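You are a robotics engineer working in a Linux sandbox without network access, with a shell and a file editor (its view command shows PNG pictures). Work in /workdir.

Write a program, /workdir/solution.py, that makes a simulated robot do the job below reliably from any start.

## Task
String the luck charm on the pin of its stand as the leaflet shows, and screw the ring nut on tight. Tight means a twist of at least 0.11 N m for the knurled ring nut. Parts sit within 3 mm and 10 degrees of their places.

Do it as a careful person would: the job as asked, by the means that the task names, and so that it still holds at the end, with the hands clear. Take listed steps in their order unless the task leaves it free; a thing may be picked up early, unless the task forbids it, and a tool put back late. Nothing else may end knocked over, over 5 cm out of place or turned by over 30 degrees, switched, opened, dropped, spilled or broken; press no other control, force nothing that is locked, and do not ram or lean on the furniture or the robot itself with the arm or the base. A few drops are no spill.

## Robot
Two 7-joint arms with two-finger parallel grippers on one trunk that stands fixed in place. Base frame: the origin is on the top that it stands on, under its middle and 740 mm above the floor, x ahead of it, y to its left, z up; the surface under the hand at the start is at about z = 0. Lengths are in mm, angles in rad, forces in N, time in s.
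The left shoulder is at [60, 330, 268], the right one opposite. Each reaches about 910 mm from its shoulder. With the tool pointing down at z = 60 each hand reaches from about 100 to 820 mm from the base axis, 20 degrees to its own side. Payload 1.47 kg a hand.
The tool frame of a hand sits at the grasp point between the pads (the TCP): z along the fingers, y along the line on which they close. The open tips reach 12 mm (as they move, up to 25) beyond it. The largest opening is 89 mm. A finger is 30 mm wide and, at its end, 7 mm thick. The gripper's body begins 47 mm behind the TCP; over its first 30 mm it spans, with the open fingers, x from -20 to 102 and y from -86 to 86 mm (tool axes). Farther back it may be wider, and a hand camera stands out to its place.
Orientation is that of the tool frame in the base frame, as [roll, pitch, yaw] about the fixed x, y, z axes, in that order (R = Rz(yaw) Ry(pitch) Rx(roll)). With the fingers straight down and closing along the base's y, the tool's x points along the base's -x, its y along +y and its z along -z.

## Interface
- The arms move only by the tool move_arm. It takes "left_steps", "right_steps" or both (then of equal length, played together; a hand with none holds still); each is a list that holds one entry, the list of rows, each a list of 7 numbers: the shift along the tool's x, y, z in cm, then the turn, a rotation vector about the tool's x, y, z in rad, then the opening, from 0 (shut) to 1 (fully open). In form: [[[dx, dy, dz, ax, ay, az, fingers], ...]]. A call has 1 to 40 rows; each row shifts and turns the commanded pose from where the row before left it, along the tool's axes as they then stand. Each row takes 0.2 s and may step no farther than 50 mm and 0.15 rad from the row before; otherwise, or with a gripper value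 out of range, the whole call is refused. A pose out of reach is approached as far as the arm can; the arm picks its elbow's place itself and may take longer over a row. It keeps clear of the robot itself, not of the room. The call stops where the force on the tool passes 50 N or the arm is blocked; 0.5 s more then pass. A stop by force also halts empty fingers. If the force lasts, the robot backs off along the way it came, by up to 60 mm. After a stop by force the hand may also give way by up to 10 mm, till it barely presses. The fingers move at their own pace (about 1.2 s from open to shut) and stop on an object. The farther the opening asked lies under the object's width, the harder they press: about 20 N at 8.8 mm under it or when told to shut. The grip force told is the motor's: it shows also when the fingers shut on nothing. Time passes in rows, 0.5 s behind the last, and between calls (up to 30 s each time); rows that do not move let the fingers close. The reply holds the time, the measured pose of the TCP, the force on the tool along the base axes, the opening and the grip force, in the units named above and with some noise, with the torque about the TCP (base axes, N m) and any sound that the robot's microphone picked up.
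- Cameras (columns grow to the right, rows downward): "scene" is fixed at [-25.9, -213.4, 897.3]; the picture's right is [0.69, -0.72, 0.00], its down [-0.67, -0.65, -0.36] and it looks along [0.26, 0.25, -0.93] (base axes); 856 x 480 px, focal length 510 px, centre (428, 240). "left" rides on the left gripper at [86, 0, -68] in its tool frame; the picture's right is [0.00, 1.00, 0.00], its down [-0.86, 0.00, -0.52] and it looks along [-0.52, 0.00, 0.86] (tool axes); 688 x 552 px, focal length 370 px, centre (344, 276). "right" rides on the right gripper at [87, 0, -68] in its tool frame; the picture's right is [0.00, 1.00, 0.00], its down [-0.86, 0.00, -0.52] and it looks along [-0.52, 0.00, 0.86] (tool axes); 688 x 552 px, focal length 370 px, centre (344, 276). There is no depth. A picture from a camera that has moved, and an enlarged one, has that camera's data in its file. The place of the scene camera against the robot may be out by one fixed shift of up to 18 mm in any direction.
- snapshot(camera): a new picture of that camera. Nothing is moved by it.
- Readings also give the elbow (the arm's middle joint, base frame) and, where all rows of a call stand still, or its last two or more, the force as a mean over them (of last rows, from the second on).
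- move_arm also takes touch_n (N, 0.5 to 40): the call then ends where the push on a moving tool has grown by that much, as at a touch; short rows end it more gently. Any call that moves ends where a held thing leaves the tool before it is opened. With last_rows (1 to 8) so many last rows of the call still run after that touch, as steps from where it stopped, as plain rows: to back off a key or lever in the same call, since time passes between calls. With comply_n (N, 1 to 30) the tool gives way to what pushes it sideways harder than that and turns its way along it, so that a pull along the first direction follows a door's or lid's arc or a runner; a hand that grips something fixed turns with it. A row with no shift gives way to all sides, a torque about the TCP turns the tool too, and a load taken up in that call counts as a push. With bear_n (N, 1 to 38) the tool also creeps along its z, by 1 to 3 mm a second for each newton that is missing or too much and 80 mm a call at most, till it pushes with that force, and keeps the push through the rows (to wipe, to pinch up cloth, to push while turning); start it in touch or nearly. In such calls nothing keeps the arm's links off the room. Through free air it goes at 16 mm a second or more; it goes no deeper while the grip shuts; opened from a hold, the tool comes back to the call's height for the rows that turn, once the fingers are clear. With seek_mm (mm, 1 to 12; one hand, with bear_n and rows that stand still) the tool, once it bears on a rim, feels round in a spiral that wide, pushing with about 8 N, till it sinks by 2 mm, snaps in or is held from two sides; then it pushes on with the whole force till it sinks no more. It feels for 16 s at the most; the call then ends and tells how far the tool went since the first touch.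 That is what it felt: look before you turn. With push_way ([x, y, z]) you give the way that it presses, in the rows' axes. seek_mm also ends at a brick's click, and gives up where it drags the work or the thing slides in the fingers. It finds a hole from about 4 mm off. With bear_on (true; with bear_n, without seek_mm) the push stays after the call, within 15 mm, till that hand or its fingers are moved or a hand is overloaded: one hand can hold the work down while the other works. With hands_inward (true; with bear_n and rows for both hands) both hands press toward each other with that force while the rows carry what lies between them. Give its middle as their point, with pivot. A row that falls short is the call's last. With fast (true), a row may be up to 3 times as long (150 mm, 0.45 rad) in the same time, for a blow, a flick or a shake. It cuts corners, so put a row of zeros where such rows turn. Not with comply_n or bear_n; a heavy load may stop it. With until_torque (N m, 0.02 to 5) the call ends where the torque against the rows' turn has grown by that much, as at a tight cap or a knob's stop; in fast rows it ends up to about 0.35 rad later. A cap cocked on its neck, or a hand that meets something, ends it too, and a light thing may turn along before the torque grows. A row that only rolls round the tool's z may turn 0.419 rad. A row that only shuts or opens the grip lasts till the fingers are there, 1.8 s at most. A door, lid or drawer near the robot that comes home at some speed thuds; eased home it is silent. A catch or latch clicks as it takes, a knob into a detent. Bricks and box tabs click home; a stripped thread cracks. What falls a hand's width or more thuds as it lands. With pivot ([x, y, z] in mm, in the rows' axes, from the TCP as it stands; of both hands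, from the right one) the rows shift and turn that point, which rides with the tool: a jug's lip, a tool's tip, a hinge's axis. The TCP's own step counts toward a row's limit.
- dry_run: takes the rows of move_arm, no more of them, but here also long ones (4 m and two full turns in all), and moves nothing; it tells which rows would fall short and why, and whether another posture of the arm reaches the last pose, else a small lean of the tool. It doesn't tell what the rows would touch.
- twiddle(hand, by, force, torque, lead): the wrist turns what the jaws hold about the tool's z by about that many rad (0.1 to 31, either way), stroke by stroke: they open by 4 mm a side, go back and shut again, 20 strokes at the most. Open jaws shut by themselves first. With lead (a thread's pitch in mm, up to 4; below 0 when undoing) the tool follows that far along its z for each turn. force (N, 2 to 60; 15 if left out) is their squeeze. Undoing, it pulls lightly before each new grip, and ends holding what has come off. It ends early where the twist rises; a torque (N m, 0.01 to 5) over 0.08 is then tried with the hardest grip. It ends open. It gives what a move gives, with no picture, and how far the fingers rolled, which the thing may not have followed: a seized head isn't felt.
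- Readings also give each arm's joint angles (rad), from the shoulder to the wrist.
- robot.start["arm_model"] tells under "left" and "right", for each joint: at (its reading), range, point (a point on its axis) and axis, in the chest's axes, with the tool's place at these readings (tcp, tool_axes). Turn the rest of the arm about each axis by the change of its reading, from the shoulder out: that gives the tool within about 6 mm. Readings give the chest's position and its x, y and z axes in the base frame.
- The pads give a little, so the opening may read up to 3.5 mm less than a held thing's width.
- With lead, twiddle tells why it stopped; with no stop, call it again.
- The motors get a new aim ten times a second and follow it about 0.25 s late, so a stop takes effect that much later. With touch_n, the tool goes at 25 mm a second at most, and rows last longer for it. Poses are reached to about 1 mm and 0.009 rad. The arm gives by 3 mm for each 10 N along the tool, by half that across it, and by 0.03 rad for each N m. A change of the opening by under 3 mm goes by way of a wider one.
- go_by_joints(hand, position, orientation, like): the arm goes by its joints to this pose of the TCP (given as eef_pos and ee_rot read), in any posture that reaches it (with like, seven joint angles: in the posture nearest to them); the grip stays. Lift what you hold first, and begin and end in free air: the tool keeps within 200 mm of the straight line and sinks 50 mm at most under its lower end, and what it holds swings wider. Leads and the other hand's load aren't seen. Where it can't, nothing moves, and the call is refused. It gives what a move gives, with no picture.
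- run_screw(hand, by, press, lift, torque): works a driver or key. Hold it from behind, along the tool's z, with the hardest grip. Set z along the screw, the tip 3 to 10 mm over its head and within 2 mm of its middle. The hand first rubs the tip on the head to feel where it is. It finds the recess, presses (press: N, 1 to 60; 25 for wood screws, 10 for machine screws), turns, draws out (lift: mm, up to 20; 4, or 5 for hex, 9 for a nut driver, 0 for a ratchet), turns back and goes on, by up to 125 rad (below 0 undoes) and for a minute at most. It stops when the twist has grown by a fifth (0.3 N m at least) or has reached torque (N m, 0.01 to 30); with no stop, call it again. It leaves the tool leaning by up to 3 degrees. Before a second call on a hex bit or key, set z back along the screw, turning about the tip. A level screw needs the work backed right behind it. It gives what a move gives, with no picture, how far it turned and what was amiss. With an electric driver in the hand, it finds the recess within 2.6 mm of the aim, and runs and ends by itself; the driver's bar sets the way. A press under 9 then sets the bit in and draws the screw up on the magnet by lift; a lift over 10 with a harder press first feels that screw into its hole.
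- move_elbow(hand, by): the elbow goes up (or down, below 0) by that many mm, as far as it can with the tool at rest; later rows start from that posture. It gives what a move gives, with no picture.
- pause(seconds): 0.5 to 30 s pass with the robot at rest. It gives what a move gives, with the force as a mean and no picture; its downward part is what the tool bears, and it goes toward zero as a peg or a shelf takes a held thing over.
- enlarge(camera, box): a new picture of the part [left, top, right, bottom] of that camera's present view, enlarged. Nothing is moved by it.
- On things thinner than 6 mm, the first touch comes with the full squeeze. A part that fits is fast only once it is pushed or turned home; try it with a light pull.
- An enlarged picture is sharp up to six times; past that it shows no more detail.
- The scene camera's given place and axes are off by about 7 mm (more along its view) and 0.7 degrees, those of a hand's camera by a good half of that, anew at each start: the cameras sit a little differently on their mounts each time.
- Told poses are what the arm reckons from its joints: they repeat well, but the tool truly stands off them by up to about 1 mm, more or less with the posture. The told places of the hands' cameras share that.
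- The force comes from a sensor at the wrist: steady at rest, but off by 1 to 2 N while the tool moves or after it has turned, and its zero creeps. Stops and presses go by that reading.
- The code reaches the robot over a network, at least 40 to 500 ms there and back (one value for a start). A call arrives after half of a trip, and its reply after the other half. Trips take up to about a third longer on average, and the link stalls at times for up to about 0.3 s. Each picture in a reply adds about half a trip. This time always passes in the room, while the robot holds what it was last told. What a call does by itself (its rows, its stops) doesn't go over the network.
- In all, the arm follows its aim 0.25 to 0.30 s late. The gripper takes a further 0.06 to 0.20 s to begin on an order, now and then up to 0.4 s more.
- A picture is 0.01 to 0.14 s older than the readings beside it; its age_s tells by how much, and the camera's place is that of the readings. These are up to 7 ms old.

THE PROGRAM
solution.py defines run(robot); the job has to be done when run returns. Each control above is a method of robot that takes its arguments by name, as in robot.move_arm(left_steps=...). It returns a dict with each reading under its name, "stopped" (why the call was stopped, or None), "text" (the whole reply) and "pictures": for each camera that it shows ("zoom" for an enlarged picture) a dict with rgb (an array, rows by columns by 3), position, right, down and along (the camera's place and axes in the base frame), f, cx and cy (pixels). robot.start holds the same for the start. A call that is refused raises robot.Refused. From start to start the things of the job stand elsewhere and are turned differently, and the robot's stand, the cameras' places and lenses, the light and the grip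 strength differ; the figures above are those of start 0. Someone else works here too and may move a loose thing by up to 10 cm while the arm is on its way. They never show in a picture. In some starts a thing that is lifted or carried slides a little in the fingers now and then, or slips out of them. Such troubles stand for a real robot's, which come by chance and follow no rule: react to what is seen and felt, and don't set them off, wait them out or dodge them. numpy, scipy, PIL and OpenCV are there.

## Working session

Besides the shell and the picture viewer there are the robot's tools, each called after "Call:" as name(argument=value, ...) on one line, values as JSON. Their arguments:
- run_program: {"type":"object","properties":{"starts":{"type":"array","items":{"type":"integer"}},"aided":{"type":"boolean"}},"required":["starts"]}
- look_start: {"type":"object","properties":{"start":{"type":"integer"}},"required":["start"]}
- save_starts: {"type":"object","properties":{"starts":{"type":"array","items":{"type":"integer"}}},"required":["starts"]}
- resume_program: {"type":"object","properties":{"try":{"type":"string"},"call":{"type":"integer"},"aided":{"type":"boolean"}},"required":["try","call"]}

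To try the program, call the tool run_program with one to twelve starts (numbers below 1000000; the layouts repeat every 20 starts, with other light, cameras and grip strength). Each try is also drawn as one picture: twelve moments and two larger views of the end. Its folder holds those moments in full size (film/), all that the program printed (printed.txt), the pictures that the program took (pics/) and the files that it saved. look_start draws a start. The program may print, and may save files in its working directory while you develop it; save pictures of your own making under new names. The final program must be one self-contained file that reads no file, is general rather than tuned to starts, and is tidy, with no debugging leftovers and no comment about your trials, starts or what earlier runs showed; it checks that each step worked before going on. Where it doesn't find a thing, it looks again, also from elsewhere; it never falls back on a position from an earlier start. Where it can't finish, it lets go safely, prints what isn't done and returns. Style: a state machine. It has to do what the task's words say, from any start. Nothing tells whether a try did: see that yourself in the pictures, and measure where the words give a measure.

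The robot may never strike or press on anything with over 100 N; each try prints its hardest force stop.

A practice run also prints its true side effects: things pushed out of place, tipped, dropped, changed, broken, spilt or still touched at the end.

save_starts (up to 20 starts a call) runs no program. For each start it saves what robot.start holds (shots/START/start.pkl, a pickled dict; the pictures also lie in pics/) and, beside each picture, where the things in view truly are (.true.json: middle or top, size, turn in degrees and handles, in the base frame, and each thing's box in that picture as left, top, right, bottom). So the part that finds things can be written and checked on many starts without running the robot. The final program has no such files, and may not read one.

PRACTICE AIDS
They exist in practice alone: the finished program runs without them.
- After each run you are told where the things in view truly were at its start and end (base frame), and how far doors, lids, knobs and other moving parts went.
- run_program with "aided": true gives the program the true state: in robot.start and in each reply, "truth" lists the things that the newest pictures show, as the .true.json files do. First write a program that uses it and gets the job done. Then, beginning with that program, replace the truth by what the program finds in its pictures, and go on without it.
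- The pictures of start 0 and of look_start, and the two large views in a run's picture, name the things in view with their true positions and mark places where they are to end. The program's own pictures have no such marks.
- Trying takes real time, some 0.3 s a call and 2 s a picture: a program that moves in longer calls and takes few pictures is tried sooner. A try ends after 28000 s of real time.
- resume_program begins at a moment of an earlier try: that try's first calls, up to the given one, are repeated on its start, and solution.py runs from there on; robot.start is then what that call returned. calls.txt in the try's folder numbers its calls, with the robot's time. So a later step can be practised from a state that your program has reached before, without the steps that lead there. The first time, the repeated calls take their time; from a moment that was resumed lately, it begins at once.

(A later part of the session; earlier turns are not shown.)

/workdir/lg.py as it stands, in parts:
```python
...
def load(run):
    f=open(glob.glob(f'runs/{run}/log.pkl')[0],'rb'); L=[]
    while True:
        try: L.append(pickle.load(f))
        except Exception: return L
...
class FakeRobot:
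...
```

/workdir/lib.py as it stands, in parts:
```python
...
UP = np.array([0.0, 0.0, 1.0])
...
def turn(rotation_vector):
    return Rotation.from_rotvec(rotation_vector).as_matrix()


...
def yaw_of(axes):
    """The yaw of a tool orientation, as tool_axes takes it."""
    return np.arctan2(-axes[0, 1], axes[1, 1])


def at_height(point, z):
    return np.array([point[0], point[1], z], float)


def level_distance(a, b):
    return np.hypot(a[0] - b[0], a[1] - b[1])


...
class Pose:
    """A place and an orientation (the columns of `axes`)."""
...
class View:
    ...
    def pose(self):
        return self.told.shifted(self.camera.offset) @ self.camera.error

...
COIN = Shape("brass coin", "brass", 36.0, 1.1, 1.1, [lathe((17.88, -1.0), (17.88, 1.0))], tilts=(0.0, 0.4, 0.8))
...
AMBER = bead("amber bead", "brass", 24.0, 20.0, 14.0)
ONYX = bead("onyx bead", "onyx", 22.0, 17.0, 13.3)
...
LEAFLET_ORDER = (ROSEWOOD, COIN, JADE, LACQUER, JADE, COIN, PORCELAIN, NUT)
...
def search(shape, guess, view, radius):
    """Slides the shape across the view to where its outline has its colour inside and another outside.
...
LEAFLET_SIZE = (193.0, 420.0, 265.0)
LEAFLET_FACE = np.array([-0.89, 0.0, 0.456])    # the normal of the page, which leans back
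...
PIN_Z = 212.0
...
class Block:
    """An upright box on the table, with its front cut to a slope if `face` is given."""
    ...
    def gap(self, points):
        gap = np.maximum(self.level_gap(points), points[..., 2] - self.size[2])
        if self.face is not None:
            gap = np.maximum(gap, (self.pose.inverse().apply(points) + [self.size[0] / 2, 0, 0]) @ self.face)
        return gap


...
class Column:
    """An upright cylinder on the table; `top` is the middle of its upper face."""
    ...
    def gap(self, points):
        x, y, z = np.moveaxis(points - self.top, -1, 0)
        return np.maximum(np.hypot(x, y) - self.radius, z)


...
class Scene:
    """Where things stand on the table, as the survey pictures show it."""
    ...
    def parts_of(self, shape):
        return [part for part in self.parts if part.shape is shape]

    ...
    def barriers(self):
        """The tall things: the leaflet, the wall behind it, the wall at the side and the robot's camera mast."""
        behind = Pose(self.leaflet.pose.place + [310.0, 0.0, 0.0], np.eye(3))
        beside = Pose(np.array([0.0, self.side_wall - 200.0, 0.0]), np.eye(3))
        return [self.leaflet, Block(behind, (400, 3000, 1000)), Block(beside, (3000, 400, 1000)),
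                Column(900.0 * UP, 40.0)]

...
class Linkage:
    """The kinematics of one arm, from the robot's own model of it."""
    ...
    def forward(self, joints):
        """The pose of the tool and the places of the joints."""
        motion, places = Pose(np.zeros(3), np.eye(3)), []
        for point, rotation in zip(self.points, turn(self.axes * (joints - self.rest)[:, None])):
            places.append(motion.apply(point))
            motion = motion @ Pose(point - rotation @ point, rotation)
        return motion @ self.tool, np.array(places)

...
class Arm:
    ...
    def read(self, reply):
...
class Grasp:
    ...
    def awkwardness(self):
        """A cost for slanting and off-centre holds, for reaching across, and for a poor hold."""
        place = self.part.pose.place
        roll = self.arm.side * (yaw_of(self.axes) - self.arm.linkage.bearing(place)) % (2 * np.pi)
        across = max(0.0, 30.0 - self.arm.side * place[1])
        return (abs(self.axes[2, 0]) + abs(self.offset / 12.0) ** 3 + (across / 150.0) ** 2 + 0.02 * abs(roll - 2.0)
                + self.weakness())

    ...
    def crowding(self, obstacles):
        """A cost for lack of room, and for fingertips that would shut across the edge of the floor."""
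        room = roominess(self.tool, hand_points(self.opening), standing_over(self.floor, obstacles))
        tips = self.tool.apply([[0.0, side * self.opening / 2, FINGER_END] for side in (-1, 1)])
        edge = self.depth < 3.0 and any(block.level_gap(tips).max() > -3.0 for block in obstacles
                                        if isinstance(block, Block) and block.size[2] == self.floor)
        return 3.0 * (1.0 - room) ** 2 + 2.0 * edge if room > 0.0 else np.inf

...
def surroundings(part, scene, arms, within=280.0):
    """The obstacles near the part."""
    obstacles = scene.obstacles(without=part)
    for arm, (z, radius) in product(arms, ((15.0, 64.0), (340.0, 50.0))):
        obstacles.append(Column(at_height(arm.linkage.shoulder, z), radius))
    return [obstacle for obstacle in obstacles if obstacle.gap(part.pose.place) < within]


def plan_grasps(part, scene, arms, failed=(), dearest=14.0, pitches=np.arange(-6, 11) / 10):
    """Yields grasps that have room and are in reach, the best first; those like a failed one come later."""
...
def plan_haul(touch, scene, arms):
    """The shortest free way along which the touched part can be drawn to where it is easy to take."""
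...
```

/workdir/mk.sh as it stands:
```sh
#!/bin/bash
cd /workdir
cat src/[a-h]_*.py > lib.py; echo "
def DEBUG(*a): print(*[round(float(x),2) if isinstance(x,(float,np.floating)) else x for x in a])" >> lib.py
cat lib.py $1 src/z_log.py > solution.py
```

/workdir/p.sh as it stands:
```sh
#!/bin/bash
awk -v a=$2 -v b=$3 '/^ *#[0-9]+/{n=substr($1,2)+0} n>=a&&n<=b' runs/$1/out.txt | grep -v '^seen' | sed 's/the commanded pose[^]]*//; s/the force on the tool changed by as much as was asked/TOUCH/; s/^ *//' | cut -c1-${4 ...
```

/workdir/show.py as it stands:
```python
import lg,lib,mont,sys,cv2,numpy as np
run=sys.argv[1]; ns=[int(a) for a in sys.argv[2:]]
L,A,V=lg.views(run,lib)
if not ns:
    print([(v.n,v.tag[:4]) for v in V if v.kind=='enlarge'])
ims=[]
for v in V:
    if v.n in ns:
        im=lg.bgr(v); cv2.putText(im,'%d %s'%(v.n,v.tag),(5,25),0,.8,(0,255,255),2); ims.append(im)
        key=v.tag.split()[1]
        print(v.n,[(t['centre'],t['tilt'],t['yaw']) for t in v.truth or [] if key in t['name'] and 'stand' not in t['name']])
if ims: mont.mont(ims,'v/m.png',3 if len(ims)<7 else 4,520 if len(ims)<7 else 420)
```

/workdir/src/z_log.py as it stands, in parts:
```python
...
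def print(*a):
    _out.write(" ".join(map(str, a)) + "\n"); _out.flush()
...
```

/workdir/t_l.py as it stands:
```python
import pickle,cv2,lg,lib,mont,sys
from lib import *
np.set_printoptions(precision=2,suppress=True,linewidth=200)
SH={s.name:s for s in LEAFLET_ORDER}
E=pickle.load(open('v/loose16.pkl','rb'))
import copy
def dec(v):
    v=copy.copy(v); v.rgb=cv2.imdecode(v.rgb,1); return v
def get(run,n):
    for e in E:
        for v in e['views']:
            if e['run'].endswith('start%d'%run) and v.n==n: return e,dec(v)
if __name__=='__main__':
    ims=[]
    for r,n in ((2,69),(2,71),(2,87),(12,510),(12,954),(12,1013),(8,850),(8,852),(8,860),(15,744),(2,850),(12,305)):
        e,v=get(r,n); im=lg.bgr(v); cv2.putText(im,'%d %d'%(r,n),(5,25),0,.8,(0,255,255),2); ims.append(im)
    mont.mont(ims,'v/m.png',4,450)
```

```bash
cd /workdir && python3 sd.py 021 | cut -c1-900
```

```text
== runs/021_start11
 rose:
 bras: g
    #48 drop [ 334 -200  152]: g OK1
    #95 drop [ 335 -200  245]: g g(Gr p0.0 c3.37) PUT_DOWN g(Gr p0.0 c1.2) [#166 e4 t30/16] t16 g(Gr p0.0 c1.68) t16 t16 OK2
 lacq: g [#203 e66 t0/0] !!#203 APPROACH: it is not where it was!! g
    #250 drop [395 203 249]: g OK1
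    #297 drop [390 200 124]: g t83 t83 g(Gl p0.9 c1.94) t83 t83 OK1
 bras: g(Gr p0.0 c1.6) t16 t16
    #380 drop [ 282 -207  244]: g(Gr p0.0 c3.04) t22 t22 g(Gr p-0.3 c2.61) t22 t22 g(Gr p-0.3 c3.73) t22 t22 !!#445 PICK: the fingers have shut to 30 mm!! g(Gr p0.0 c3.04) t20 t20 g(Gr p0.3 c2.66) t20 t20 !!#500 PICK: the fingers have shut to 30 mm!! g(Tr p0.1 c4.16) t20 t20 DRAW_OUT !!#574 DRAW_OUT: it had to be drawn into the open first!! g(Gr p0.0 c1.6) PUT_DOWN g(Gr p-0.2 c1.81) t16 t16 g(Gr p-0.2 c2.21) t16 t16 OK5
    #686 drop [ 283 -206  132]: g(Gr p0.0 c1.68) [#721 e4 t30/17] t17 g(Gr p0.0 c2.4) t17 t17 OK1
 jade: g
    #767 drop [ 406 -200  110]: g OK1
    #814 drop [ 405 -202  278]: g t34 t34 g(Gr p0.4 c0.7) t34 t34 OK1
 rose: g
    #899 drop [374 269 136]: g OK1
    #946 drop [373 272 141]: g(Gl p-0.1 c1.68) OK1 | Not done: rosewood bead, brass
== runs/021_start16
 rose:
 jade: g
    #47 drop [255 -50 289]: g t30 t30 g(Gr p0.5 c0.66) t30 t30 OK1
    #103 drop [236 -52 254]: g [#138 e3 t0/26] [#140 e3 t0/26] OK1
 bras: g
    #175 drop [185 -51 160]: g t24 t24 g(Gr p0.0 c0.67) t24 t24 OK1
    #232 drop [169 -53 219]: g t25 t25 g(Gr p0.0 c0.69) t25 t25 OK1 g(Gr p0.0 c1.13) [#302 e10 t52/17] t17 g(Gr p0.0 c2.41) t17 t17
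    #323 drop [130 -77 186]: g(Tl p-0.5 c6.75) g(Tl p0.6 c5.96) DRAW_OUT !!#375 DRAW_OUT: there is no way to draw it out!! g(Tl p-0.5 c6.75) g(Tl p0.6 c6.07) DRAW_OUT !!#428 DRAW_OUT: there is no way to draw it out!! g(Tl p0.7 c6.84) [#492 e15 t60/0] [#494 e16 t73/0] g(Tl p0.8 c4.79) [#506 e17 t71/0] [#508 e17 t72/0] DRAW_OUT !!#515 DRAW_OUT: it had to be drawn into the open first!! g(Tl p0.7 c6.84) !!#582 APPROACH: it is not where it was!! g(Tl p0.7 c6.84) !!#648 APPROACH: it is not where it was!!
 rose: g
    #724 drop [334 364 240]: g t81 t81 g(Gl p0.0 c6.59) t81 t81 PUT_DOWN g(Gl p0.9 c2.33) t81 t81 OK2 | Not done: rosewood bead, brass
== runs/021_start17
 rose:
 jade: g
    #46 drop [ 405 -101  255]: g t30 t30 g(Gr p0.3 c0.66) t30 t30 OK1
    #102 drop [ 390 -113  190]: g [#137 e5 t0/18] [#139 e5 t0/18] OK1
 bras: g
    #174 drop [ 336 -103  235]: g t25 t25 g(Gr p0.0 c0.67) t25 t25 OK1
    #230 drop [ 336 -115  239]: g g(Gr p0.0 c3.36) PUT_DOWN g(Gr p0.0 c1.09) [#301 e4 t30/16] t16 g(Gr p0.0 c1.76) t16 t16 OK2 g(Gr p0.0 c1.05) t16 t16 g(Gr p0.0 c1.56) t16 t16
    #355 drop [ 280 -105  126]: g(Gr p0.0 c3.03) t19 t19 g(Gr p-0.4 c3.07) t19 [#402 e4 t16/19] g(Gr p-0.6 c3.47) t19 [#412 e4 t16/19] PUT_DOWN g(Gr p0.0 c1.01) [#436 e4 t30/15] t15 g(Gr p0.0 c1.48) t15 t15 OK2
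    #457 drop [ 280 -106  118]: g(Gr p0.1 c1.49) t16 t16 g(Gr p0.1 c2.02) t16 t16 OK1
 rose: g
    #538 drop [257 -99 106]: g OK1
    #585 drop [ 252 -102  151]: g t81 t81 g(Gr p0.6 c2.44) t81 t81 PUT_DOWN !!#642 PUT_DOWN: the right arm was stopped in row 15 (right hand): the held t!! g OK3
 ring: g
    #743 drop [420  33 244]: g t90 t90 g(Gl p0.9 c2.54) t90 t90 PUT_DOWN g OK2
    #823 drop [474 282 226]: g OK1 g | Not done: ring nut, rosewood b
== runs/021_start21
 rose:
 bras: g
    #48 drop [ 235 -199  276]: g g(Tr p0.1 c4.13) DRAW_OUT !!#103 DRAW_OUT: it had to be drawn into the open first!! g(Gr p0.0 c1.19) g(Gr p0.0 c1.68) PUT_DOWN g OK3
    #186 drop [ 237 -272  304]: g t23 t23 g(Gr p0.2 c0.97) t23 t23 OK1
 ring: g(Gr p-0.3 c1.3)
    #266 drop [ 162 -213  260]: g(Gr p-0.3 c1.29) t90 t90 g(Gr p-0.5 c3.69) t90 t90 PUT_DOWN <#328 leant> <#329 leant> !!#329 PUT_DOWN: the right arm was stopped by something in its way!! <#330 leant> PUT_DOWN <#331 leant> <#333 leant> !!#333 PUT_DOWN: the right arm was stopped in row 2 (right hand): the arm was!! PUT_DOWN g [#354 e79 t0/0] !!#354 APPROACH: it is not where it was!!
 jade: g t40 t40 g(Gr p0.3 c0.85) t40 t40 !!#438 PICK: it has slipped out of the fingers!! g t18 t18 g t18 t18
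    #494 drop [ 293 -216  107]: g [#529 e3 t14/0] g(Gr p0.0 c2.66) OK1
    #551 drop [ 292 -221  143]: g g(Gr p0.0 c2.66) OK1
 lacq: g
    #637 drop [263 266 257]: g t83 t83 g(Gl p-0.3 c6.0) t83 t83 PUT_DOWN g(Gl p-0.6 c2.69) t83 t83 h0.42 PUT_DOWN g OK3
    #741 drop [347 339 118]: g t83 t83 g(Gl p-0.3 c2.87) t83 t83 PUT_DOWN g OK2 | Not done: lacquer bead, rosewo
== runs/021_start27
 rose:
 ring: g
    #47 drop [ 273 -403  125]: g OK1
    #94 drop [ 273 -403  103]: g OK1
 porc: g
    #167 drop [317 248 252]: g OK1
    #214 drop [382 273 212]: g OK1
 bras: g(Gr p-0.3 c0.74)
    #287 drop [ 188 -249  203]: g(Gr p0.8 c4.36) g(Tr p0.4 c4.46) DRAW_OUT !!#353 DRAW_OUT: there is no way to draw it out!! g(Gr p0.8 c4.36) g(Tr p0.4 c4.46) DRAW_OUT !!#418 DRAW_OUT: there is no way to draw it out!! g(Gr p0.8 c4.36) g(Tr p0.4 c4.45) DRAW_OUT !!#516 DRAW_OUT: there is no way to draw it out!! g(Gr p0.8 c4.36) g(Tr p0.4 c4.45) DRAW_OUT !!#622 DRAW_OUT: there is no way to draw it out!! g(Gr p0.8 c4.36) g(Tr p0.4 c4.45) DRAW_OUT !!#729 DRAW_OUT: there is no way to draw it out!! g(Gr p0.8 c4.36) g(Tr p0.4 c4.46) DRAW_OUT !!#823 DRAW_OUT: there is no way to draw it out!! g(Gr p0.8 c4.36) g(Tr p0.4 c4.45) DRAW_OUT !!#888 DRAW_OUT: there is no way to draw it out!! g(Gr p0.8 c4.36) g(Tr p0.4 c4.47) DRAW_OUT !!#958 DRAW_OUT: there is no way to draw it out!! | Not done: brass coin, rosewood
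== runs/021_start5
 rose:
 ring: g
    #48 drop [ 292 -468  234]: g t90 t90 g(Gr p-0.6 c2.94) t90 t90 PUT_DOWN g OK2
    #131 drop [ 351 -469  231]: g(Gr p-0.3 c1.29) t90 t90 g(Gr p0.8 c4.32) t90 !!#177 APPROACH: the right arm fell short of its aim!! g(Gr p-0.3 c1.29) t90 t90 g(Gr p0.8 c4.32) t90 !!#223 APPROACH: the right arm fell short of its aim!! g(Gr p-0.3 c1.29) t90 t90 g(Gr p0.8 c4.31) t90 !!#297 APPROACH: the right arm fell short of its aim!! g(Gr p-0.3 c1.29) t90 t90 g(Gr p0.3 c6.83) t90 t90 PUT_DOWN g(Gr p-0.6 c2.97) t90 t90 | Traceback (most recent call la | ValueError: cannot reshape arr
```

```bash
cd /workdir && ./p.sh 021_start21 318 340 330; ./p.sh 021_start5 168 180 330
```

```text
#318 enlarge {'camera': 'right'} 
#319 708s move_arm r 1  [119.4, -174.6, 31.4] F [-0.1, 0.0, 0.1] T 0.01 w 23.7 22.2 [ 0.2 -0.7  1.4  2.9  0.6  1.1 -0.8] 
expected [ 7.21 -0.3  19.52] [ 0.86 -0.22 -0.47]
#320 711s move_arm r 8  [119.4, -173.8, 56.1] F [0.0, 0.0, -0.5] T -0.01 w 23.7 22.0 [ 0.3 -0.8  1.3  2.9  0.6  1.2 -0.8] 
#321 enlarge {'camera': 'right'} 
held [ 6.95 -0.45 20.29] [ 0.86 -0.21 -0.47] 0.68
STATE FIND_PIN ring nut
STATE PUT_DOWN ring nut
#322 dry_run  every row is in reach
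#323 716s move_arm r 11  [118.4, -174.3, 305.6] F [0.1, 0.0, -0.6] T -0.01 w 23.7 21.8 [ 0.4 -1.   0.7  2.4  0.2  1.9 -1. ] 
! go_by_joints refused it found no way there; nothing moved
#324 dry_run  every row is in reach
#325 720s go_by_joints r 0  [122.8, -42.7, 304.5] F [-0.3, -2.3, -2.9] T -0.12 w 23.7 21.7 [ 0.2 -0.7  0.6  2.3  0.6  1.8 -1.6] 
#326 722s go_by_joints r 0  [126.0, 89.0, 304.7] F [0.4, -4.3, -4.7] T -0.37 w 23.7 21.6 [ 0.4 -0.3  0.5  2.3  1.1  1.4 -2. ] 
#327 dry_run  every row is in reach
#328 734s move_arm r 12 {'touch_n': 7.0} [129.3, 91.7, 62.5] F [0.3, 0.0, -0.6] T 0.02 w 22.1 19.8 [ 0.5  0.3  0.6  2.5  1.3  0.8 -2.6] ['the right forearm leant on something, up to 52 N', 'stopped in row 12 (right hand): the arm was blocked (forearm on something outside); ]
#329 735s move_arm r 2 {'touch_n': 7.0} [129.5, 93.7, 63.5] F [-0.1, 0.0, -0.5] T 0.0 w 22.1 19.7 [ 0.5  0.3  0.6  2.5  1.3  0.8 -2.6] ['the right forearm leant on something, up to 53 N', 'stopped in row 2 (right hand): the arm was blocked (forearm on something outside); ]
Setback with the ring nut in PUT_DOWN: the right arm was stopped by something in its way
STATE RECOVER ring nut
#330 738s pause r 0 {'seconds': 2.0} [129.5, 93.7, 63.4] F [-0.2, 0.0, -0.4] T -0.01 w 22.1 19.9 [ 0.5  0.3  0.6  2.5  1.3  0.8 -2.6] ['the right forearm leant on something, up to 7 N']
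STATE PUT_DOWN ring nut
#331 739s move_arm r 2  [129.5, 93.6, 63.4] F [-0.2, -0.1, -0.5] T -0.01 w 22.1 20.2 [ 0.5  0.3  0.6  2.5  1.3  0.8 -2.6] ['the right forearm leant on something, up to 7 N']
#332 dry_run  every row is in reach
#333 741s move_arm r 5 {'touch_n': 7.0} [135.6, 97.1, 66.0] F [-0.3, 0.4, -0.4] T 0.03 w 22.1 19.8 [ 0.5  0.3  0.6  2.4  1.2  0.8 -2.6] ['the right forearm leant on something, up to 54 N', 'stopped in row 2 (right hand): the arm was blocked (forearm on something outside); ]
Setback with the ring nut in PUT_DOWN: the right arm was stopped in row 2 (right hand): the arm was blocked (forearm on something outside); 
STATE RECOVER ring nut
#334 744s pause r 0 {'seconds': 2.0} [135.6, 97.1, 66.0] F [-0.1, 0.2, -0.4] T 0.0 w 22.1 19.9 [ 0.5  0.3  0.6  2.4  1.2  0.8 -2.6] 
#335 747s move_arm r 11  [135.5, 96.6, 304.6] F [-0.1, 0.0, -0.4] T -0.02 w 22.1 19.6 [ 0.4 -0.3  0.5  2.3  1.1  1.4 -2. ] 
STATE PUT_DOWN ring nut
#336 749s move_arm r 2  [135.4, 96.6, 304.3] F [-0.1, 0.2, -0.5] T -0.01 w 22.1 19.6 [ 0.4 -0.3  0.5  2.3  1.1  1.3 -2. ] 
#337 dry_run  every row is in reach
#338 761s move_arm r 33 {'touch_n': 7.0} [155.8, 88.8, 51.6] F [0.0, -0.1, -0.4] T 0.01 w 22.1 20.0 [ 0.5  0.4  0.5  2.4  1.2  0.8 -2.5] 
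#339 762s move_arm r 2 {'touch_n': 7.0} [156.9, 88.4, 51.6] F [0.0, -0.1, -0.5] T -0.01 w 22.1 19.8 [ 0.5  0.3  0.5  2.4  1.2  0.8 -2.5] 
#340 767s move_arm r 28 {'touch_n': 4.0} [156.8, 89.2, 27.5] F [0.2, 0.0, 0.4] T 0.01 w 22.1 19.5 [ 0.5  0.4  0.5  2.4  1.2  0.8 -2.6] ["stopped in row 19 (right hand): TOUCH; ]

#168 enlarge {'camera': 'right'} 
LOOSE [ 150.53 -471.74   10.81] [-0.97  0.25 -0.01] truth [([141.0, -469.0, 11.0], 90, -104.0)]
#169 398s move_arm r 11  [148.9, -471.9, 305.3] F [-0.3, 0.1, 0.0] T 0.0 w 32.5 0.1 [-0.7 -0.9 -0.   2.5 -0.2  1.8 -0.6] 
#170 dry_run  right hand would fall short: row 9 (row 9: joint 2, 4 at its end (1 is at the shoulder); short by 8.0 mm and 0.035 rad; another posture of the arm reaches the last pose)
#171 402s go_by_joints r 0  [128.2, -435.8, 304.9] F [-0.5, 0.1, -0.1] T -0.03 w 32.5 0.0 [-1.4 -1.  -0.   2.5  0.2  1.9 -1.4] 
#172 404s go_by_joints r 0  [140.7, -473.2, 305.2] F [-0.6, 0.4, -0.2] T -0.05 w 32.5 0.1 [-2.1 -1.  -0.1  2.7  0.6  2.  -2.1] 
#173 dry_run  every row is in reach
grasp Gright [ 150.53 -471.74   10.81] -3.01 0.8 -7 0.0 4.69 4.32
#174 406s move_arm r 4  [141.5, -472.8, 246.1] F [-0.5, 0.6, 0.1] T -0.07 w 32.5 0.1 [-2.  -1.1 -0.1  2.9  0.5  1.8 -2.1] 
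#175 410s move_arm r 4 {'touch_n': 7.0} [141.3, -473.1, 190.4] F [-0.2, 0.1, -0.2] T -0.01 w 32.5 0.1 [-1.9 -1.  -0.2  3.   0.5  1.6 -2.2] 
#176 enlarge {'camera': 'right'} 
LOOSE [ 151.47 -471.81   10.84] [-0.97  0.25 -0.02] truth [([141.0, -469.0, 11.0], 90, -104.0)]
#177 420s move_arm r 6 {'touch_n': 7.0} [142.1, -472.8, 117.0] F [0.3, -0.4, -0.5] T 0.03 w 32.5 0.1 [-1.9 -0.8 -0.2  3.1  0.5  1.3 -2.4] ["right hand out of reach, approached as far as the arm can: row 4 (row 4: the arm would meet the robot's body; short by 15.0 mm and 0.0 rad)"]
Setback with the ring nut in APPROACH: the right arm fell short of its aim
STATE RECOVER ring nut
#178 423s pause r 0 {'seconds': 2.0} [142.0, -473.3, 117.1] F [0.0, -0.1, -0.3] T 0.01 w 32.5 0.0 [-1.9 -0.8 -0.2  3.1  0.5  1.3 -2.4] 
#179 424s move_arm r 1  [142.0, -473.3, 117.1] F [0.1, -0.1, -0.3] T 0.01 w 32.5 0.1 [-1.9 -0.8 -0.2  3.1  0.5  1.3 -2.4] 
#180 427s move_arm r 9  [141.2, -473.7, 305.5] F [0.2, -0.3, -0.2] T 0.03 w 32.5 0.0 [-1.9 -1.1 -0.2  2.7  0.6  1.9 -2. ] 
STATE SURVEY ring nut
```

```bash
cd /workdir && ./p.sh 021_start27 287 354 260 | grep -v "go_by_joints\|snapshot"; cat lg.py; cat t_l3.py | head -40
```

```text
#287 588s move_arm r 1  [188.5, -249.1, 202.8] F [-0.4, 0.3, -0.6] T 0.02 w 70.0 0.0 [ 0.2 -0.9  0.2  2.8  0.2  1.6 -0.4] ['heard: thud']
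DROP from [ 188.5 -249.1  202.8]
STATE RECOVER brass coin
#288 591s pause r 0 {'seconds': 2.0} [188.5, -249.1, 202.8] F [-0.4, 0.0, -0.5] T 0.01 w 70.0 0.1 [ 0.2 -0.9  0.2  2.8  0.2  1.6 -0.4] 
#289 592s move_arm r 1  [188.5, -249.1, 202.8] F [-0.3, 0.3, -0.4] T 0.02 w 46.8 0.0 [ 0.2 -0.9  0.2  2.8  0.2  1.6 -0.4] 
#290 594s move_arm r 6  [188.3, -249.0, 305.7] F [0.0, 0.1, -0.8] T 0.0 w 46.8 0.0 [ 0.2 -0.9  0.2  2.5  0.2  1.9 -0.4] 
STATE SURVEY brass coin
stand 0.8 [ 185.11 -127.02    0.  ] -3.0
board 0.87 [202.  98.   0.] 0.0
board 0.73 [ 220. -318.    0.] 0.0
leaflet 0.61 [ 418.14 -107.03    0.  ] -1.0
jade disc 0.9 [ 254. -328.    0.]
jade disc 0.87 [ 254. -252.    0.]
brass coin 0.99 [ 186. -326.    0.]
brass coin 0.9 [ 180. -218.    0.]
lacquer bead 0.96 [336. 164.   0.]
rosewood bead 0.99 [ 76. -18.   0.]
amber bead 0.98 [236.  34.   0.]
porcelain bead 0.99 [410. 310.   0.]
ring nut 0.91 [ 290. -470.    0.]
onyx bead 0.8 [168. 162.   0.]
brightness [236.  34.   0.] [1.84 2.05 2.17 2.52]
brightness [ 290. -470.    0.] [0.82 0.96 1.09 1.75]
SURVEYED [array([ 186. , -326. ,   19.1]), array([ 180. , -218. ,   19.1])] truth [([180.0, -220.0, 9.0], 0, -85.0), ([185.0, -325.0, 19.0], 0, -90.0)]
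STATE APPROACH brass coin
#316 652s move_arm l 1  [299.6, 330.3, 305.4] F [0.1, 0.0, -0.2] T 0.01 w 46.8 0.1 [ 0.2 -0.7  0.2  2.4 -0.3  1.6  2.1] 
#317 dry_run  left hand would fall short: row 14, 15, 16, 17, 18, 19, 20, 21, 22, 23, 24, 25, 26, 27, 28, 29, 30 (row 14: the arm would meet the robot's body; short by 21.0 mm and 0.105 rad; no clear posture reaches the last pose from here; it does with the to
#318 dry_run  left hand would fall short: row 13, 14, 15, 16, 17, 18, 19, 20, 21, 22, 23, 24, 25, 26, 27, 28, 29 (row 13: the arm would meet the robot's body; short by 4.0 mm and 0.017 rad; no clear posture reaches the last pose from here; it does with the too
#319 dry_run  left hand would fall short: row 14, 15, 16, 17, 18, 19, 20, 21, 22, 23, 24, 25, 26, 27, 28, 29, 30, 31 (row 14: the arm would meet the robot's body; short by 15.0 mm and 0.07 rad; no clear posture reaches the last pose from here; it does with the
#320 dry_run  left hand would fall short: row 13, 14, 15, 16, 17, 18, 19, 20, 21, 22, 23, 24, 25, 26, 27, 28 (row 13: the arm would meet the robot's body; short by 8.0 mm and 0.035 rad; no clear posture reaches the last pose from here; it does with the tool tu
#321 dry_run  left hand would fall short: row 13, 14, 15, 16, 17, 18, 19, 20, 21, 22, 23, 24, 25, 26, 27, 28, 29 (row 13: the arm would meet the robot's body; short by 13.0 mm and 0.07 rad; no clear posture reaches the last pose from here; it does with the too
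#322 dry_run  left hand would fall short: row 13, 14, 15, 16, 17, 18, 19, 20, 21, 22, 23, 24, 25, 26, 27, 28, 29, 30 (row 13: the arm would meet the robot's body; short by 9.0 mm and 0.035 rad; no clear posture reaches the last pose from here; it does with the
#323 dry_run  left hand would fall short: row 30, 31 (row 30: the arm would meet the other arm; short by 8.0 mm and 0.035 rad; no clear posture reaches the last pose from here; it does with the tool turned by [-0.244, -0.07, 0.0] rad about the base axes)
#324 dry_run  left hand would fall short: row 13, 14, 15, 16, 17, 18, 19, 20, 21, 22, 23, 24, 25, 26, 27, 28 (row 13: the arm would meet the robot's body; short by 17.0 mm and 0.07 rad; no clear posture reaches the last pose from here; it does with the tool tu
#325 dry_run  left hand would fall short: row 13, 14, 15, 16, 17, 18, 19, 20, 21, 22, 23, 24, 25, 26, 27, 28, 29, 30, 31 (row 13: the arm would meet the robot's body; short by 5.0 mm and 0.017 rad; no clear posture reaches the last pose from here; it does with
#326 dry_run  left hand would fall short: row 16 (row 16: the arm would meet the other arm; short by 28.0 mm and 0.035 rad; no clear posture reaches the last pose from here; it does with the tool turned by [-0.14, 0.227, 0.0] rad about the base axes)
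#327 dry_run  left hand would fall short: row 30, 31 (row 30: the arm would meet the other arm; short by 16.0 mm and 0.087 rad; no clear posture reaches the last pose from here; it does with the tool turned by [-0.244, -0.07, 0.0] rad about the base axes)
#328 dry_run  left hand would fall short: row 13, 14, 15, 16, 17, 18, 19, 20, 21, 22, 23, 24, 25, 26 (row 13: the arm would meet the robot's body; short by 24.0 mm and 0.105 rad; no clear posture reaches the last pose from here; it does with the tool turned by
#329 dry_run  left hand would fall short: row 29, 30 (row 29: the arm would meet the other arm; short by 5.0 mm and 0.017 rad; no clear posture reaches the last pose from here; it does with the tool turned by [-0.244, -0.105, 0.0] rad about the base axes)
#330 dry_run  left hand would fall short: row 29 (row 29: the arm would meet the other arm; short by 22.0 mm and 0.105 rad; no clear posture reaches the last pose from here; it does with the tool turned by [-0.227, -0.122, 0.0] rad about the base axes)
#331 dry_run  left hand would fall short: row 16 (row 16: the arm would meet the other arm; short by 15.0 mm and 0.017 rad; no clear posture reaches the last pose from here; it does with the tool turned by [-0.122, 0.227, -0.017] rad about the base axes)
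#332 dry_run  left hand would fall short: row 13, 14, 15, 16, 17, 18, 19, 20, 21, 22, 23, 24, 25, 26, 27, 28, 29 (row 13: the arm would meet the robot's body; short by 21.0 mm and 0.105 rad; no clear posture reaches the last pose from here; it does with the to
#333 dry_run  left hand would fall short: row 13, 14, 15, 16, 17, 18, 19, 20, 21, 22, 23, 24, 25, 26, 27, 28, 29, 30 (row 13: the arm would meet the robot's body; short by 18.0 mm and 0.087 rad; no clear posture reaches the last pose from here; it does with th
#335 dry_run  right hand would fall short: row 11 (row 11: the arm would meet the robot's body; short by 31.0 mm and 0.07 rad; another posture of the arm reaches the last pose)
#337 dry_run  every row is in reach
grasp Gright [ 180.  -218.    19.1] -1.18 0.8 -10 0.0 7.1 4.36
#338 675s move_arm r 4  [182.0, -222.8, 246.2] F [-2.8, 4.2, -1.7] T -0.12 w 46.8 0.0 [-0.1 -1.  -0.2  2.9  0.5  1.8 -2.2] 
#339 678s move_arm r 3 {'touch_n': 7.0} [181.9, -223.1, 198.7] F [-0.1, -0.4, 0.0] T -0.03 w 46.8 0.1 [-0.1 -1.  -0.2  3.   0.5  1.6 -2.2] 
#340 enlarge {'camera': 'right'} 
LOOSE [ 178.16 -220.39    9.1 ] [ 0. -0.  1.] truth [([180.0, -220.0, 9.0], 0, -85.0), ([185.0, -325.0, 19.0], 0, -90.0)]
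#341 685s move_arm r 6 {'touch_n': 7.0} [181.4, -227.2, 80.1] F [0.3, 0.1, 0.1] T 0.04 w 46.8 0.0 [ 0.  -0.6 -0.3  3.1  0.5  1.1 -2.5] 
#342 enlarge {'camera': 'right'} 
LOOSE [ 178.11 -220.04    9.1 ] [-0. -0.  1.] truth [([180.0, -220.0, 9.0], 0, -85.0), ([185.0, -325.0, 19.0], 0, -90.0)]
#343 689s move_arm r 10  [180.7, -227.7, 305.4] F [0.1, -0.1, -0.2] T 0.02 w 46.8 0.0 [ 0.1 -1.1 -0.3  2.7  0.5  1.8 -2. ] 
#344 702s move_arm r 1  [180.7, -227.7, 305.0] F [0.3, 0.0, -0.1] T 0.03 w 5.6 0.1 [ 0.1 -1.1 -0.3  2.7  0.5  1.8 -2. ] 
#345 dry_run  every row is in reach
#347 dry_run  every row is in reach
grasp Tright [ 178.11 -220.04    9.1 ] -0.39 0.4 4 9.1 -9.99 4.46
#348 706s move_arm r 4  [177.9, -220.3, 247.4] F [-1.0, 2.2, 1.5] T 0.13 w 6.0 0.0 [ 0.2 -0.9  0.1  2.7  0.3  1.7 -2.5] 
#349 709s move_arm r 3 {'touch_n': 7.0} [178.0, -220.4, 199.4] F [0.2, -0.1, 0.0] T -0.01 w 6.0 0.0 [ 0.2 -0.9  0.1  2.8  0.3  1.6 -2.6] 
#350 enlarge {'camera': 'right'} 
LOOSE [ 178.86 -220.45    9.1 ] [ 0. -0.  1.] truth [([180.0, -220.0, 9.0], 0, -85.0), ([185.0, -325.0, 19.0], 0, -90.0)]
#351 715s move_arm r 6 {'touch_n': 7.0} [178.4, -220.6, 89.0] F [-0.1, -0.2, 0.0] T -0.02 w 6.0 0.0 [ 0.2 -0.7  0.2  3.   0.4  1.2 -2.6] 
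#352 enlarge {'camera': 'right'} 
LOOSE [ 178.66 -220.6     9.1 ] [ 0. -0.  1.] truth [([180.0, -220.0, 9.0], 0, -85.0), ([185.0, -325.0, 19.0], 0, -90.0)]
#353 dry_run  every row is in reach
STATE DRAW_OUT brass coin
Setback with the brass coin in DRAW_OUT: there is no way to draw it out
STATE RECOVER brass coin
#354 722s pause r 0 {'seconds': 2.0} [178.4, -220.6, 89.1] F [-0.2, -0.1, -0.2] T -0.01 w 6.0 0.0 [ 0.2 -0.7  0.2  3.   0.4  1.2 -2.6] 

import pickle,cv2,glob,numpy as np
np.set_printoptions(precision=2,suppress=True,linewidth=200)
def load(run):
    f=open(glob.glob(f'runs/{run}/log.pkl')[0],'rb'); L=[]
    while True:
        try: L.append(pickle.load(f))
        except Exception: return L
def pic(p): return dict(p,rgb=cv2.imdecode(p['rgb'],1))
class FakeRobot:
    def __init__(s,L): s.start=dict(L[0][2],pictures={k:pic(p) for k,p in L[0][2]['pictures'].items()})
def views(run,lib,cal=True):
    L=load(run); rb=FakeRobot(L); A={h:lib.Arm(rb,h) for h in('left','right')}; V=[]
    for i,(n,k,r,t) in enumerate(L):
        if 'left_width' in r:
            for a in A.values(): a.read(r)
        if n in('snapshot','enlarge') and k['camera']!='scene':
            v=A[k['camera']]._view(pic(list(r['pictures'].values())[0])); v.tag=t; v.kind=n; v.hand=k['camera']; v.n=i; v.truth=r.get('truth'); V.append(v)
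    if cal:
        for h,a in A.items():
            S=[v for v in V if v.hand==h and v.kind=='snapshot'][:6]
            if len(S)>3: a.camera.learn_colours(S); a.camera.learn_mount(S)
    return L,A,V
def draw(v,shape,pose,crop=True):
    im=np.clip(v.rgb*v.camera.balance,0,255).astype(np.uint8)[...,::-1].copy()
    P=[shape.outline(pose,v,0.6)[0]]; b=shape.bore_rim(pose,v)
    if b: P.append(b[0])
    q=v.project(np.concatenate(P))
    k=1
    if crop:
        c=(q.min(0)+q.max(0))/2; h=max(np.ptp(q,axis=0))*0.62+4; k=276/h
        im=cv2.warpAffine(im,np.array([[k,0,344-k*c[0]],[0,k,276-k*c[1]]]),(688,552),flags=cv2.INTER_CUBIC); q=(q-c)*k+[344,276]
    for u in q: cv2.circle(im,tuple((u*16).round().astype(int).tolist()),28,(255,0,255),-1,cv2.LINE_AA,4)
    return im
def episodes(V):
    """views grouped per fetched part"""
    E=[]; last=None
    for v in V:
        if v.tag.startswith('SURVEY'): continue
        st,n=v.tag.split(' ',1)
        if st=='APPROACH' and last!='APPROACH': E.append(dict(name=n))
        E[-1].setdefault(st,[]).append(v); last=st
    return E
def bgr(v,g=1): return np.clip(v.rgb*v.camera.balance*g,0,255).astype(np.uint8)[...,::-1].copy()
from t_l import *
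import time,tr
TS={'rosewood bead':ROSEWOOD,'lacquer bead':LACQUER,'porcelain bead':PORCELAIN,'large brass coin':COIN,'jade disc':JADE,'knurled ring nut':NUT,'amber bead':AMBER,'onyx bead':ONYX}
def scene(i):
    S=Scene.__new__(Scene); S.platforms=[]; S.bare_pegs=[]; S.parts=[]; S.side_wall={9:-496,16:-592}.get(i,-645)
    for t in tr.truth(i):
        P=Pose(at_height(t['centre'],0),turn(np.radians(t['yaw']+90)*UP))
        if 'leaflet' in t['name']: S.leaflet=Block(P,LEAFLET_SIZE,LEAFLET_FACE)
        elif 'stand' in t['name']: S.stand=Block(Pose(P.place,turn(np.radians(t["yaw"])*UP)),STAND_SIZE); S.platforms.append(S.stand)
        elif 'board' in t['name']: S.platforms.append(Block(P,BOARD_SIZE))
        elif TS.get(t['name']) in DISCS: S.bare_pegs.append(Column(at_height(t['centre'],22),7))
    return S
if __name__=='__main__':
  lib.DEBUG=lambda *a:None
  if len(sys.argv)>3: E=pickle.load(open(sys.argv[3],'rb'))
  class A: pass
  for k,e in enumerate(E):
    if k%2!=int(sys.argv[1]) or sys.argv[2] not in e['shape']: continue
    i=int(e['run'].split('start')[1]); J=Job.__new__(Job); J.scene=scene(i%20); J.arm=A(); sh=SH[e['shape']]
    part=Part(sh,Pose(e['guess'],np.eye(3))); o=''; t0=time.time(); bad=0
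    for v in e['views']:
        v=dec(v); J.arm.look_closely=lambda *a:v
        try: J.measure_loose(part)
        except Trouble: o+=' LOST'
        p=part.pose.place+(10.5*part.pose.axis if sh is NUT else 0)
        T=[t for t in v.truth or [] if TS.get(t['name']) is sh]
        ti=np.degrees(np.arccos(np.clip(part.pose.axis[2],-1,1)))
        if not T: o+=' ?%.0f'%ti; continue
        t=min(T,key=lambda t:np.linalg.norm(p-t['centre'])); er=np.linalg.norm(p-t['centre']); tt=t['tilt']
        if sh is not NUT: ti=min(ti,180-ti); tt=min(tt,180-tt)
        if er>3.5 or abs(ti-tt)>12: o+=' [#%d e%.0f t%.0f/%.0f]'%(v.n,er,ti,tt); bad=1
        else: o+=' t%.0f'%tt
    if bad or 'LOST' in o or '?' in o: print(i,sh.name[:4],o,'%.1fs'%((time.time()-t0)/len(e['views'])),flush=True)
```

```bash
cd /workdir && cat t_l.py | head -20; cat > t_h2.py <<'EOF'
import lg,lib,sys,time,numpy as np
from lib import *
lib.DEBUG=lambda *a:None
def scene_of(run,n0,n1,shapes):
    L,A,V=lg.views(run,lib)
    views=[v for v in V if n0<=v.n<=n1 and v.kind=='snapshot']
    S=Scene(views,shapes,[])
    arms=[A['right'],A['left']]
    for a in arms:
        a.linkage.side_wall=S.side_wall; a.linkage.barriers=S.barriers(); a.can_reach=a.linkage.reaches
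    return S,arms,V
if __name__=='__main__':
    S,arms,V=scene_of('021_start27',290,316,LEAFLET_ORDER+(AMBER,ONYX))
    S.bare_pegs.append(Column(np.array([188.,-249,22]),7.))
    part=min(S.parts_of(COIN),key=lambda p:level_distance(p.pose.place,[180,-220]))
    part.pose=Pose(np.array([178.66,-220.6,9.1]),np.eye(3))
    import itertools
    for g in itertools.islice(plan_grasps(part,S,arms),12):
        o='%s %s y%.1f p%.1f o%d f%d d%.0f c%.1f'%(type(g).__name__,g.arm.name[0],yaw_of(g.axes),np.arcsin(g.axes[2,0]),g.offset,g.floor,g.depth,g.awkwardness()+g.crowding(surroundings(part,S,arms)))
        t=time.time()
        if isinstance(g,Touch):
            try: o+=' haul %s'%plan_haul(g,S,arms)
            except Trouble: o+=' NOHAUL'
        print(o,'%.1fs'%(time.time()-t),flush=True)
EOF
./mk.sh; python3 t_h2.py; python3 show.py 021_start27 293 295 350 352
```

```text
import pickle,cv2,lg,lib,mont,sys
from lib import *
np.set_printoptions(precision=2,suppress=True,linewidth=200)
SH={s.name:s for s in LEAFLET_ORDER}
E=pickle.load(open('v/loose16.pkl','rb'))
import copy
def dec(v):
    v=copy.copy(v); v.rgb=cv2.imdecode(v.rgb,1); return v
def get(run,n):
    for e in E:
        for v in e['views']:
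            if e['run'].endswith('start%d'%run) and v.n==n: return e,dec(v)
if __name__=='__main__':
    ims=[]
    for r,n in ((2,69),(2,71),(2,87),(12,510),(12,954),(12,1013),(8,850),(8,852),(8,860),(15,744),(2,850),(12,305)):
        e,v=get(r,n); im=lg.bgr(v); cv2.putText(im,'%d %d'%(r,n),(5,25),0,.8,(0,255,255),2); ims.append(im)
    mont.mont(ims,'v/m.png',4,450)
Touch r y-0.4 p0.4 o4 f9 d-10 c4.4 NOHAUL 2.3s
Touch r y-0.1 p0.4 o0 f9 d-8 c4.5 NOHAUL 4.0s
Touch r y2.7 p-0.4 o-4 f9 d-10 c4.5 NOHAUL 2.5s
Touch r y-0.0 p0.4 o0 f9 d-8 c4.5 NOHAUL 5.1s
Touch r y3.0 p-0.4 o0 f9 d-8 c4.5 NOHAUL 3.9s
Touch r y-0.5 p0.5 o0 f9 d-10 c4.5 NOHAUL 2.0s
Touch r y3.1 p-0.4 o0 f9 d-8 c4.5 NOHAUL 5.0s
Touch r y-3.0 p-0.3 o0 f9 d-7 c4.5 NOHAUL 4.8s
Touch r y-0.4 p0.5 o0 f9 d-10 c4.5 NOHAUL 2.4s
Touch r y-0.3 p0.5 o0 f9 d-10 c4.5 NOHAUL 3.4s
Touch r y-0.7 p0.5 o0 f9 d-10 c4.5 NOHAUL 2.1s
Touch r y2.9 p-0.5 o0 f9 d-10 c4.5 NOHAUL 3.4s
350 [([180.0, -220.0, 9.0], 0, -85.0), ([185.0, -325.0, 19.0], 0, -90.0)]
352 [([180.0, -220.0, 9.0], 0, -85.0), ([185.0, -325.0, 19.0], 0, -90.0)]
```

View /workdir/v/m.png

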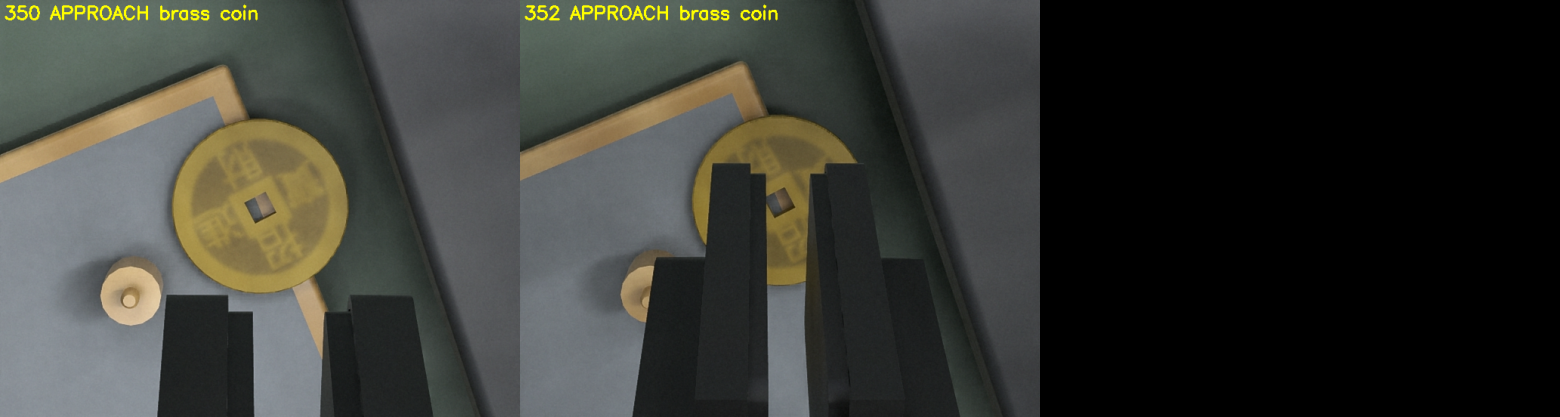

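```bash
cd /workdir && grep -m3 -E "^(stand|leaflet)" runs/021_start21/out.txt; cat > t_k2.py <<'EOF'
import lg,lib,sys,time,numpy as np,glob,re
from lib import *
L=lg.load('021_start21'); rb=lg.FakeRobot(L); K=Linkage(rb.start,'right')
for n in (326,328,333,338,340):
    r=L[n][2]; t,P=K.forward(np.array(r['right_joint angles'])); print(n,t.place,r['right_eef_pos'],r['right_elbow']); print(P.round())
    limbs=np.concatenate(np.linspace(P[1:-1],P[2:],8)); print('mast',np.hypot(*limbs[:,:2].T).min())
EOF
python3 t_k2.py; grep -l leant runs/0{12,13,14,15,16,17,18,19,20,21}*/out.txt; grep -h leant runs/0{12,13,14,15,16,17,18,19,20}*/out.txt | cut -c1-220 | head -30
```

```text
stand 0.77 [208.11 -60.99   0.  ] -5.0
leaflet 0.56 [474.83 -68.01   0.  ] -1.0
stand 0.79 [208.11 -60.99   0.  ] -5.0
326 [126.03  88.87 304.79] [126.0, 89.0, 304.7] [4.1, -330.0, 560.0]
[[  60. -330.  268.]
 [  60. -330.  268.]
 [ -26. -371.  545.]
 [   3. -331.  560.]
 [ 225.  -70.  483.]
 [ 225.  -70.  483.]
 [ 221.   20.  398.]]
mast 216.94881404777368
328 [128.65  91.49  62.33] [129.3, 91.7, 62.5] [152.9, -245.9, 538.2]
[[  60. -330.  268.]
 [  60. -330.  268.]
 [ 130. -291.  550.]
 [ 153. -246.  538.]
 [ 225.  -36.  265.]
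 [ 225.  -36.  265.]
 [ 222.   21.  156.]]
mast 222.71698380801467
333 [135.39  96.17  65.36] [135.6, 97.1, 66.0] [154.8, -245.1, 537.0]
[[  60. -330.  268.]
 [  60. -330.  268.]
 [ 131. -291.  549.]
 [ 155. -245.  537.]
 [ 230.  -34.  267.]
 [ 230.  -34.  267.]
 [ 228.   25.  159.]]
mast 228.65209550449018
338 [155.49  88.84  51.48] [155.8, 88.8, 51.6] [175.0, -240.0, 528.0]
[[  60. -330.  268.]
 [  60. -330.  268.]
 [ 149. -283.  543.]
 [ 175. -240.  527.]
 [ 257.  -36.  253.]
 [ 257.  -36.  253.]
 [ 251.   21.  144.]]
mast 252.0003330243182
340 [156.12  88.58  27.23] [156.8, 89.2, 27.5] [191.1, -229.1, 515.0]
[[  60. -330.  268.]
 [  60. -330.  268.]
 [ 167. -272.  534.]
 [ 192. -229.  515.]
 [ 257.  -33.  232.]
 [ 257.  -33.  232.]
 [ 251.   21.  121.]]
mast 252.16077377117833
runs/014_start29/out.txt
runs/016_start12/out.txt
runs/021_start21/out.txt
   #148 270s move_arm r 12  [141.1, -80.6, 304.7] F [0.1, -0.2, 0.0] T -0.01 w 46.7 0.1 [ 0.5 -0.9  0.5  2.4  0.4  1.5 -1. ] ['the right forearm leant on something, up to 40 N']
   #179 319s move_arm r 6 {'touch_n': 7.0} [137.7, -80.2, 187.0] F [-0.1, -0.3, -0.3] T -0.01 w 46.7 0.1 [ 0.6 -0.9  0.6  2.7  0.5  1.2 -2.5] ['the right forearm leant on something, up to 49 N', 'stopped in row 1 (right 
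   #192 340s move_arm r 12  [131.6, -83.9, 169.7] F [-0.3, -0.3, -0.2] T 0.0 w 36.1 24.0 [ 0.6 -0.9  0.7  2.8  0.5  1.2 -2.6] ['the right forearm leant on something, up to 63 N', 'stopped in row 7 (right hand): the arm w
   #194 344s move_arm r 7  [130.0, -85.4, 210.3] F [0.1, 0.0, -0.1] T 0.01 w 36.1 24.3 [ 0.6 -0.9  0.6  2.7  0.5  1.3 -2.6] ['the right forearm leant on something, up to 52 N', 'stopped in row 4 (right hand): the arm was
   #196 349s move_arm r 5  [130.9, -85.9, 229.7] F [0.0, 0.1, -0.2] T 0.0 w 36.1 23.9 [ 0.5 -0.9  0.6  2.6  0.5  1.4 -2.6] ['the right forearm leant on something, up to 72 N', 'stopped in row 3 (right hand): the arm was 
   #911 1664s go_by_joints r 0  [470.7, -537.1, 302.8] F [-0.9, 1.0, 0.5] T -0.1 w 32.8 0.2 [-0.3  0.5 -0.7  1.4  0.7  2.1 -1.9] ['the right wrist leant on something, up to 18 N', 'stopped (right hand): the arm was block
   #912 1666s pause r 0 {'seconds': 2.0} [470.7, -537.1, 302.8] F [-0.7, 0.2, 1.0] T -0.09 w 32.8 0.2 [-0.3  0.5 -0.7  1.4  0.7  2.1 -1.9] ['the right wrist leant on something, up to 6 N']
   #913 1667s move_arm r 1  [470.7, -537.1, 302.8] F [-0.5, 0.0, 0.9] T -0.08 w 32.8 0.1 [-0.3  0.5 -0.7  1.4  0.7  2.1 -1.9] ['the right wrist leant on something, up to 6 N']
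   #914 1669s go_by_joints r 0  [399.0, -409.4, 305.3] F [-0.3, -0.1, 0.8] T -0.03 w 32.8 0.0 [-0.2 -0.1 -0.4  2.   0.4  1.8 -2.3] ['the right wrist leant on something, up to 6 N']
```

```bash
cd /workdir && cat > t_k3.py <<'EOF'
import lg,lib,sys,time,numpy as np,glob,re
from lib import *
for run in sorted(glob.glob('runs/01[89]*')+glob.glob('runs/02[01]*')+glob.glob('runs/015*')):
    run=run[5:]
    T=open('runs/%s/out.txt'%run).read()
    try:
        st=np.array(re.search(r'^stand \S+ \[(.*?)\]',T,re.M)[1].split(),float)
        m=re.search(r'^leaflet \S+ \[(.*?)\] (\S+)',T,re.M); lf=Block(Pose(np.array(m[1].split(),float),turn(np.radians(float(m[2]))*UP)),LEAFLET_SIZE,LEAFLET_FACE)
    except Exception: continue
    import pickle
    f=open('runs/%s/log.pkl'%run,'rb'); start=pickle.load(f)[2]
    K={h[0]:Linkage(start,h) for h in('left','right')}
    O=[Column(at_height(st,PIN_Z),20.),lf,Block(Pose(lf.pose.place+[310,0,0],np.eye(3)),(400,3000,1000)),Column(900*UP,40.)]
    best=[(999,0)]*4
    for m in re.finditer(r'^ +#(\d+) \d+s \w+ ([lr]) .* w \S+ \S+ \[(.*?)\]',T,re.M):
        P=K[m[2]].forward(np.array(m[3].split(),float))[1]
        limbs=np.concatenate(np.linspace(P[3:-1],P[4:],8))
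        best=[min(b,(round(o.gap(limbs).min()),int(m[1]))) for b,o in zip(best,O)]
    print(run,best)
EOF
python3 t_k3.py
```

```text
015_start25 [(68, 253), (97, 253), (226, 253), (133, 153)]
015_start26 [(34, 706), (82, 293), (191, 246), (136, 361)]
015_start28 [(167, 33), (170, 1), (168, 3), (134, 30)]
015_start29 [(197, 24), (203, 3), (211, 3), (202, 29)]
015_start31 [(73, 285), (96, 178), (217, 178), (136, 84)]
015_start33 [(75, 75), (103, 321), (118, 2), (-10, 193)]
015_start34 [(104, 36), (183, 2), (77, 2), (138, 48)]
015_start36 [(108, 75), (76, 37), (128, 1), (41, 266)]
015_start37 [(66, 282), (112, 139), (167, 144), (146, 153)]
018_start40 [(64, 346), (78, 346), (200, 341), (99, 177)]
018_start42 [(102, 60), (157, 39), (208, 328), (128, 50)]
018_start43 [(98, 59), (92, 264), (210, 258), (82, 335)]
018_start48 [(81, 307), (108, 323), (172, 1), (102, 279)]
018_start49 [(49, 149), (124, 149), (169, 1), (87, 273)]
018_start52 [(84, 255), (131, 148), (204, 1), (144, 317)]
019_start20 [(87, 168), (111, 39), (210, 30), (105, 267)]
019_start26 [(71, 139), (82, 344), (85, 510), (126, 76)]
019_start47 [(78, 39), (79, 180), (112, 1), (66, 45)]
019_start54 [(96, 78), (74, 143), (121, 179), (0, 200)]
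019_start55 [(107, 107), (138, 185), (187, 1), (123, 265)]
019_start58 [(100, 168), (87, 258), (130, 3), (126, 30)]
019_start59 [(114, 59), (89, 254), (180, 254), (100, 158)]
020_start1 [(31, 364), (133, 160), (150, 2), (134, 519)]
020_start10 [(44, 179), (97, 674), (99, 3), (76, 154)]
020_start13 [(109, 36), (68, 131), (52, 358), (85, 247)]
020_start4 [(34, 783), (86, 166), (72, 182), (76, 678)]
020_start6 [(108, 794), (84, 47), (88, 95), (93, 757)]
020_start7 [(72, 384), (69, 254), (26, 319), (206, 177)]
021_start11 [(95, 146), (89, 863), (178, 876), (133, 357)]
021_start16 [(55, 359), (69, 784), (59, 1), (77, 298)]
021_start17 [(43, 736), (85, 817), (142, 800), (21, 645)]
021_start21 [(15, 328), (52, 614), (129, 1), (67, 309)]
021_start27 [(85, 276), (118, 41), (70, 255), (206, 768)]
021_start5 [(100, 107), (148, 113), (151, 113), (16, 107)]
```

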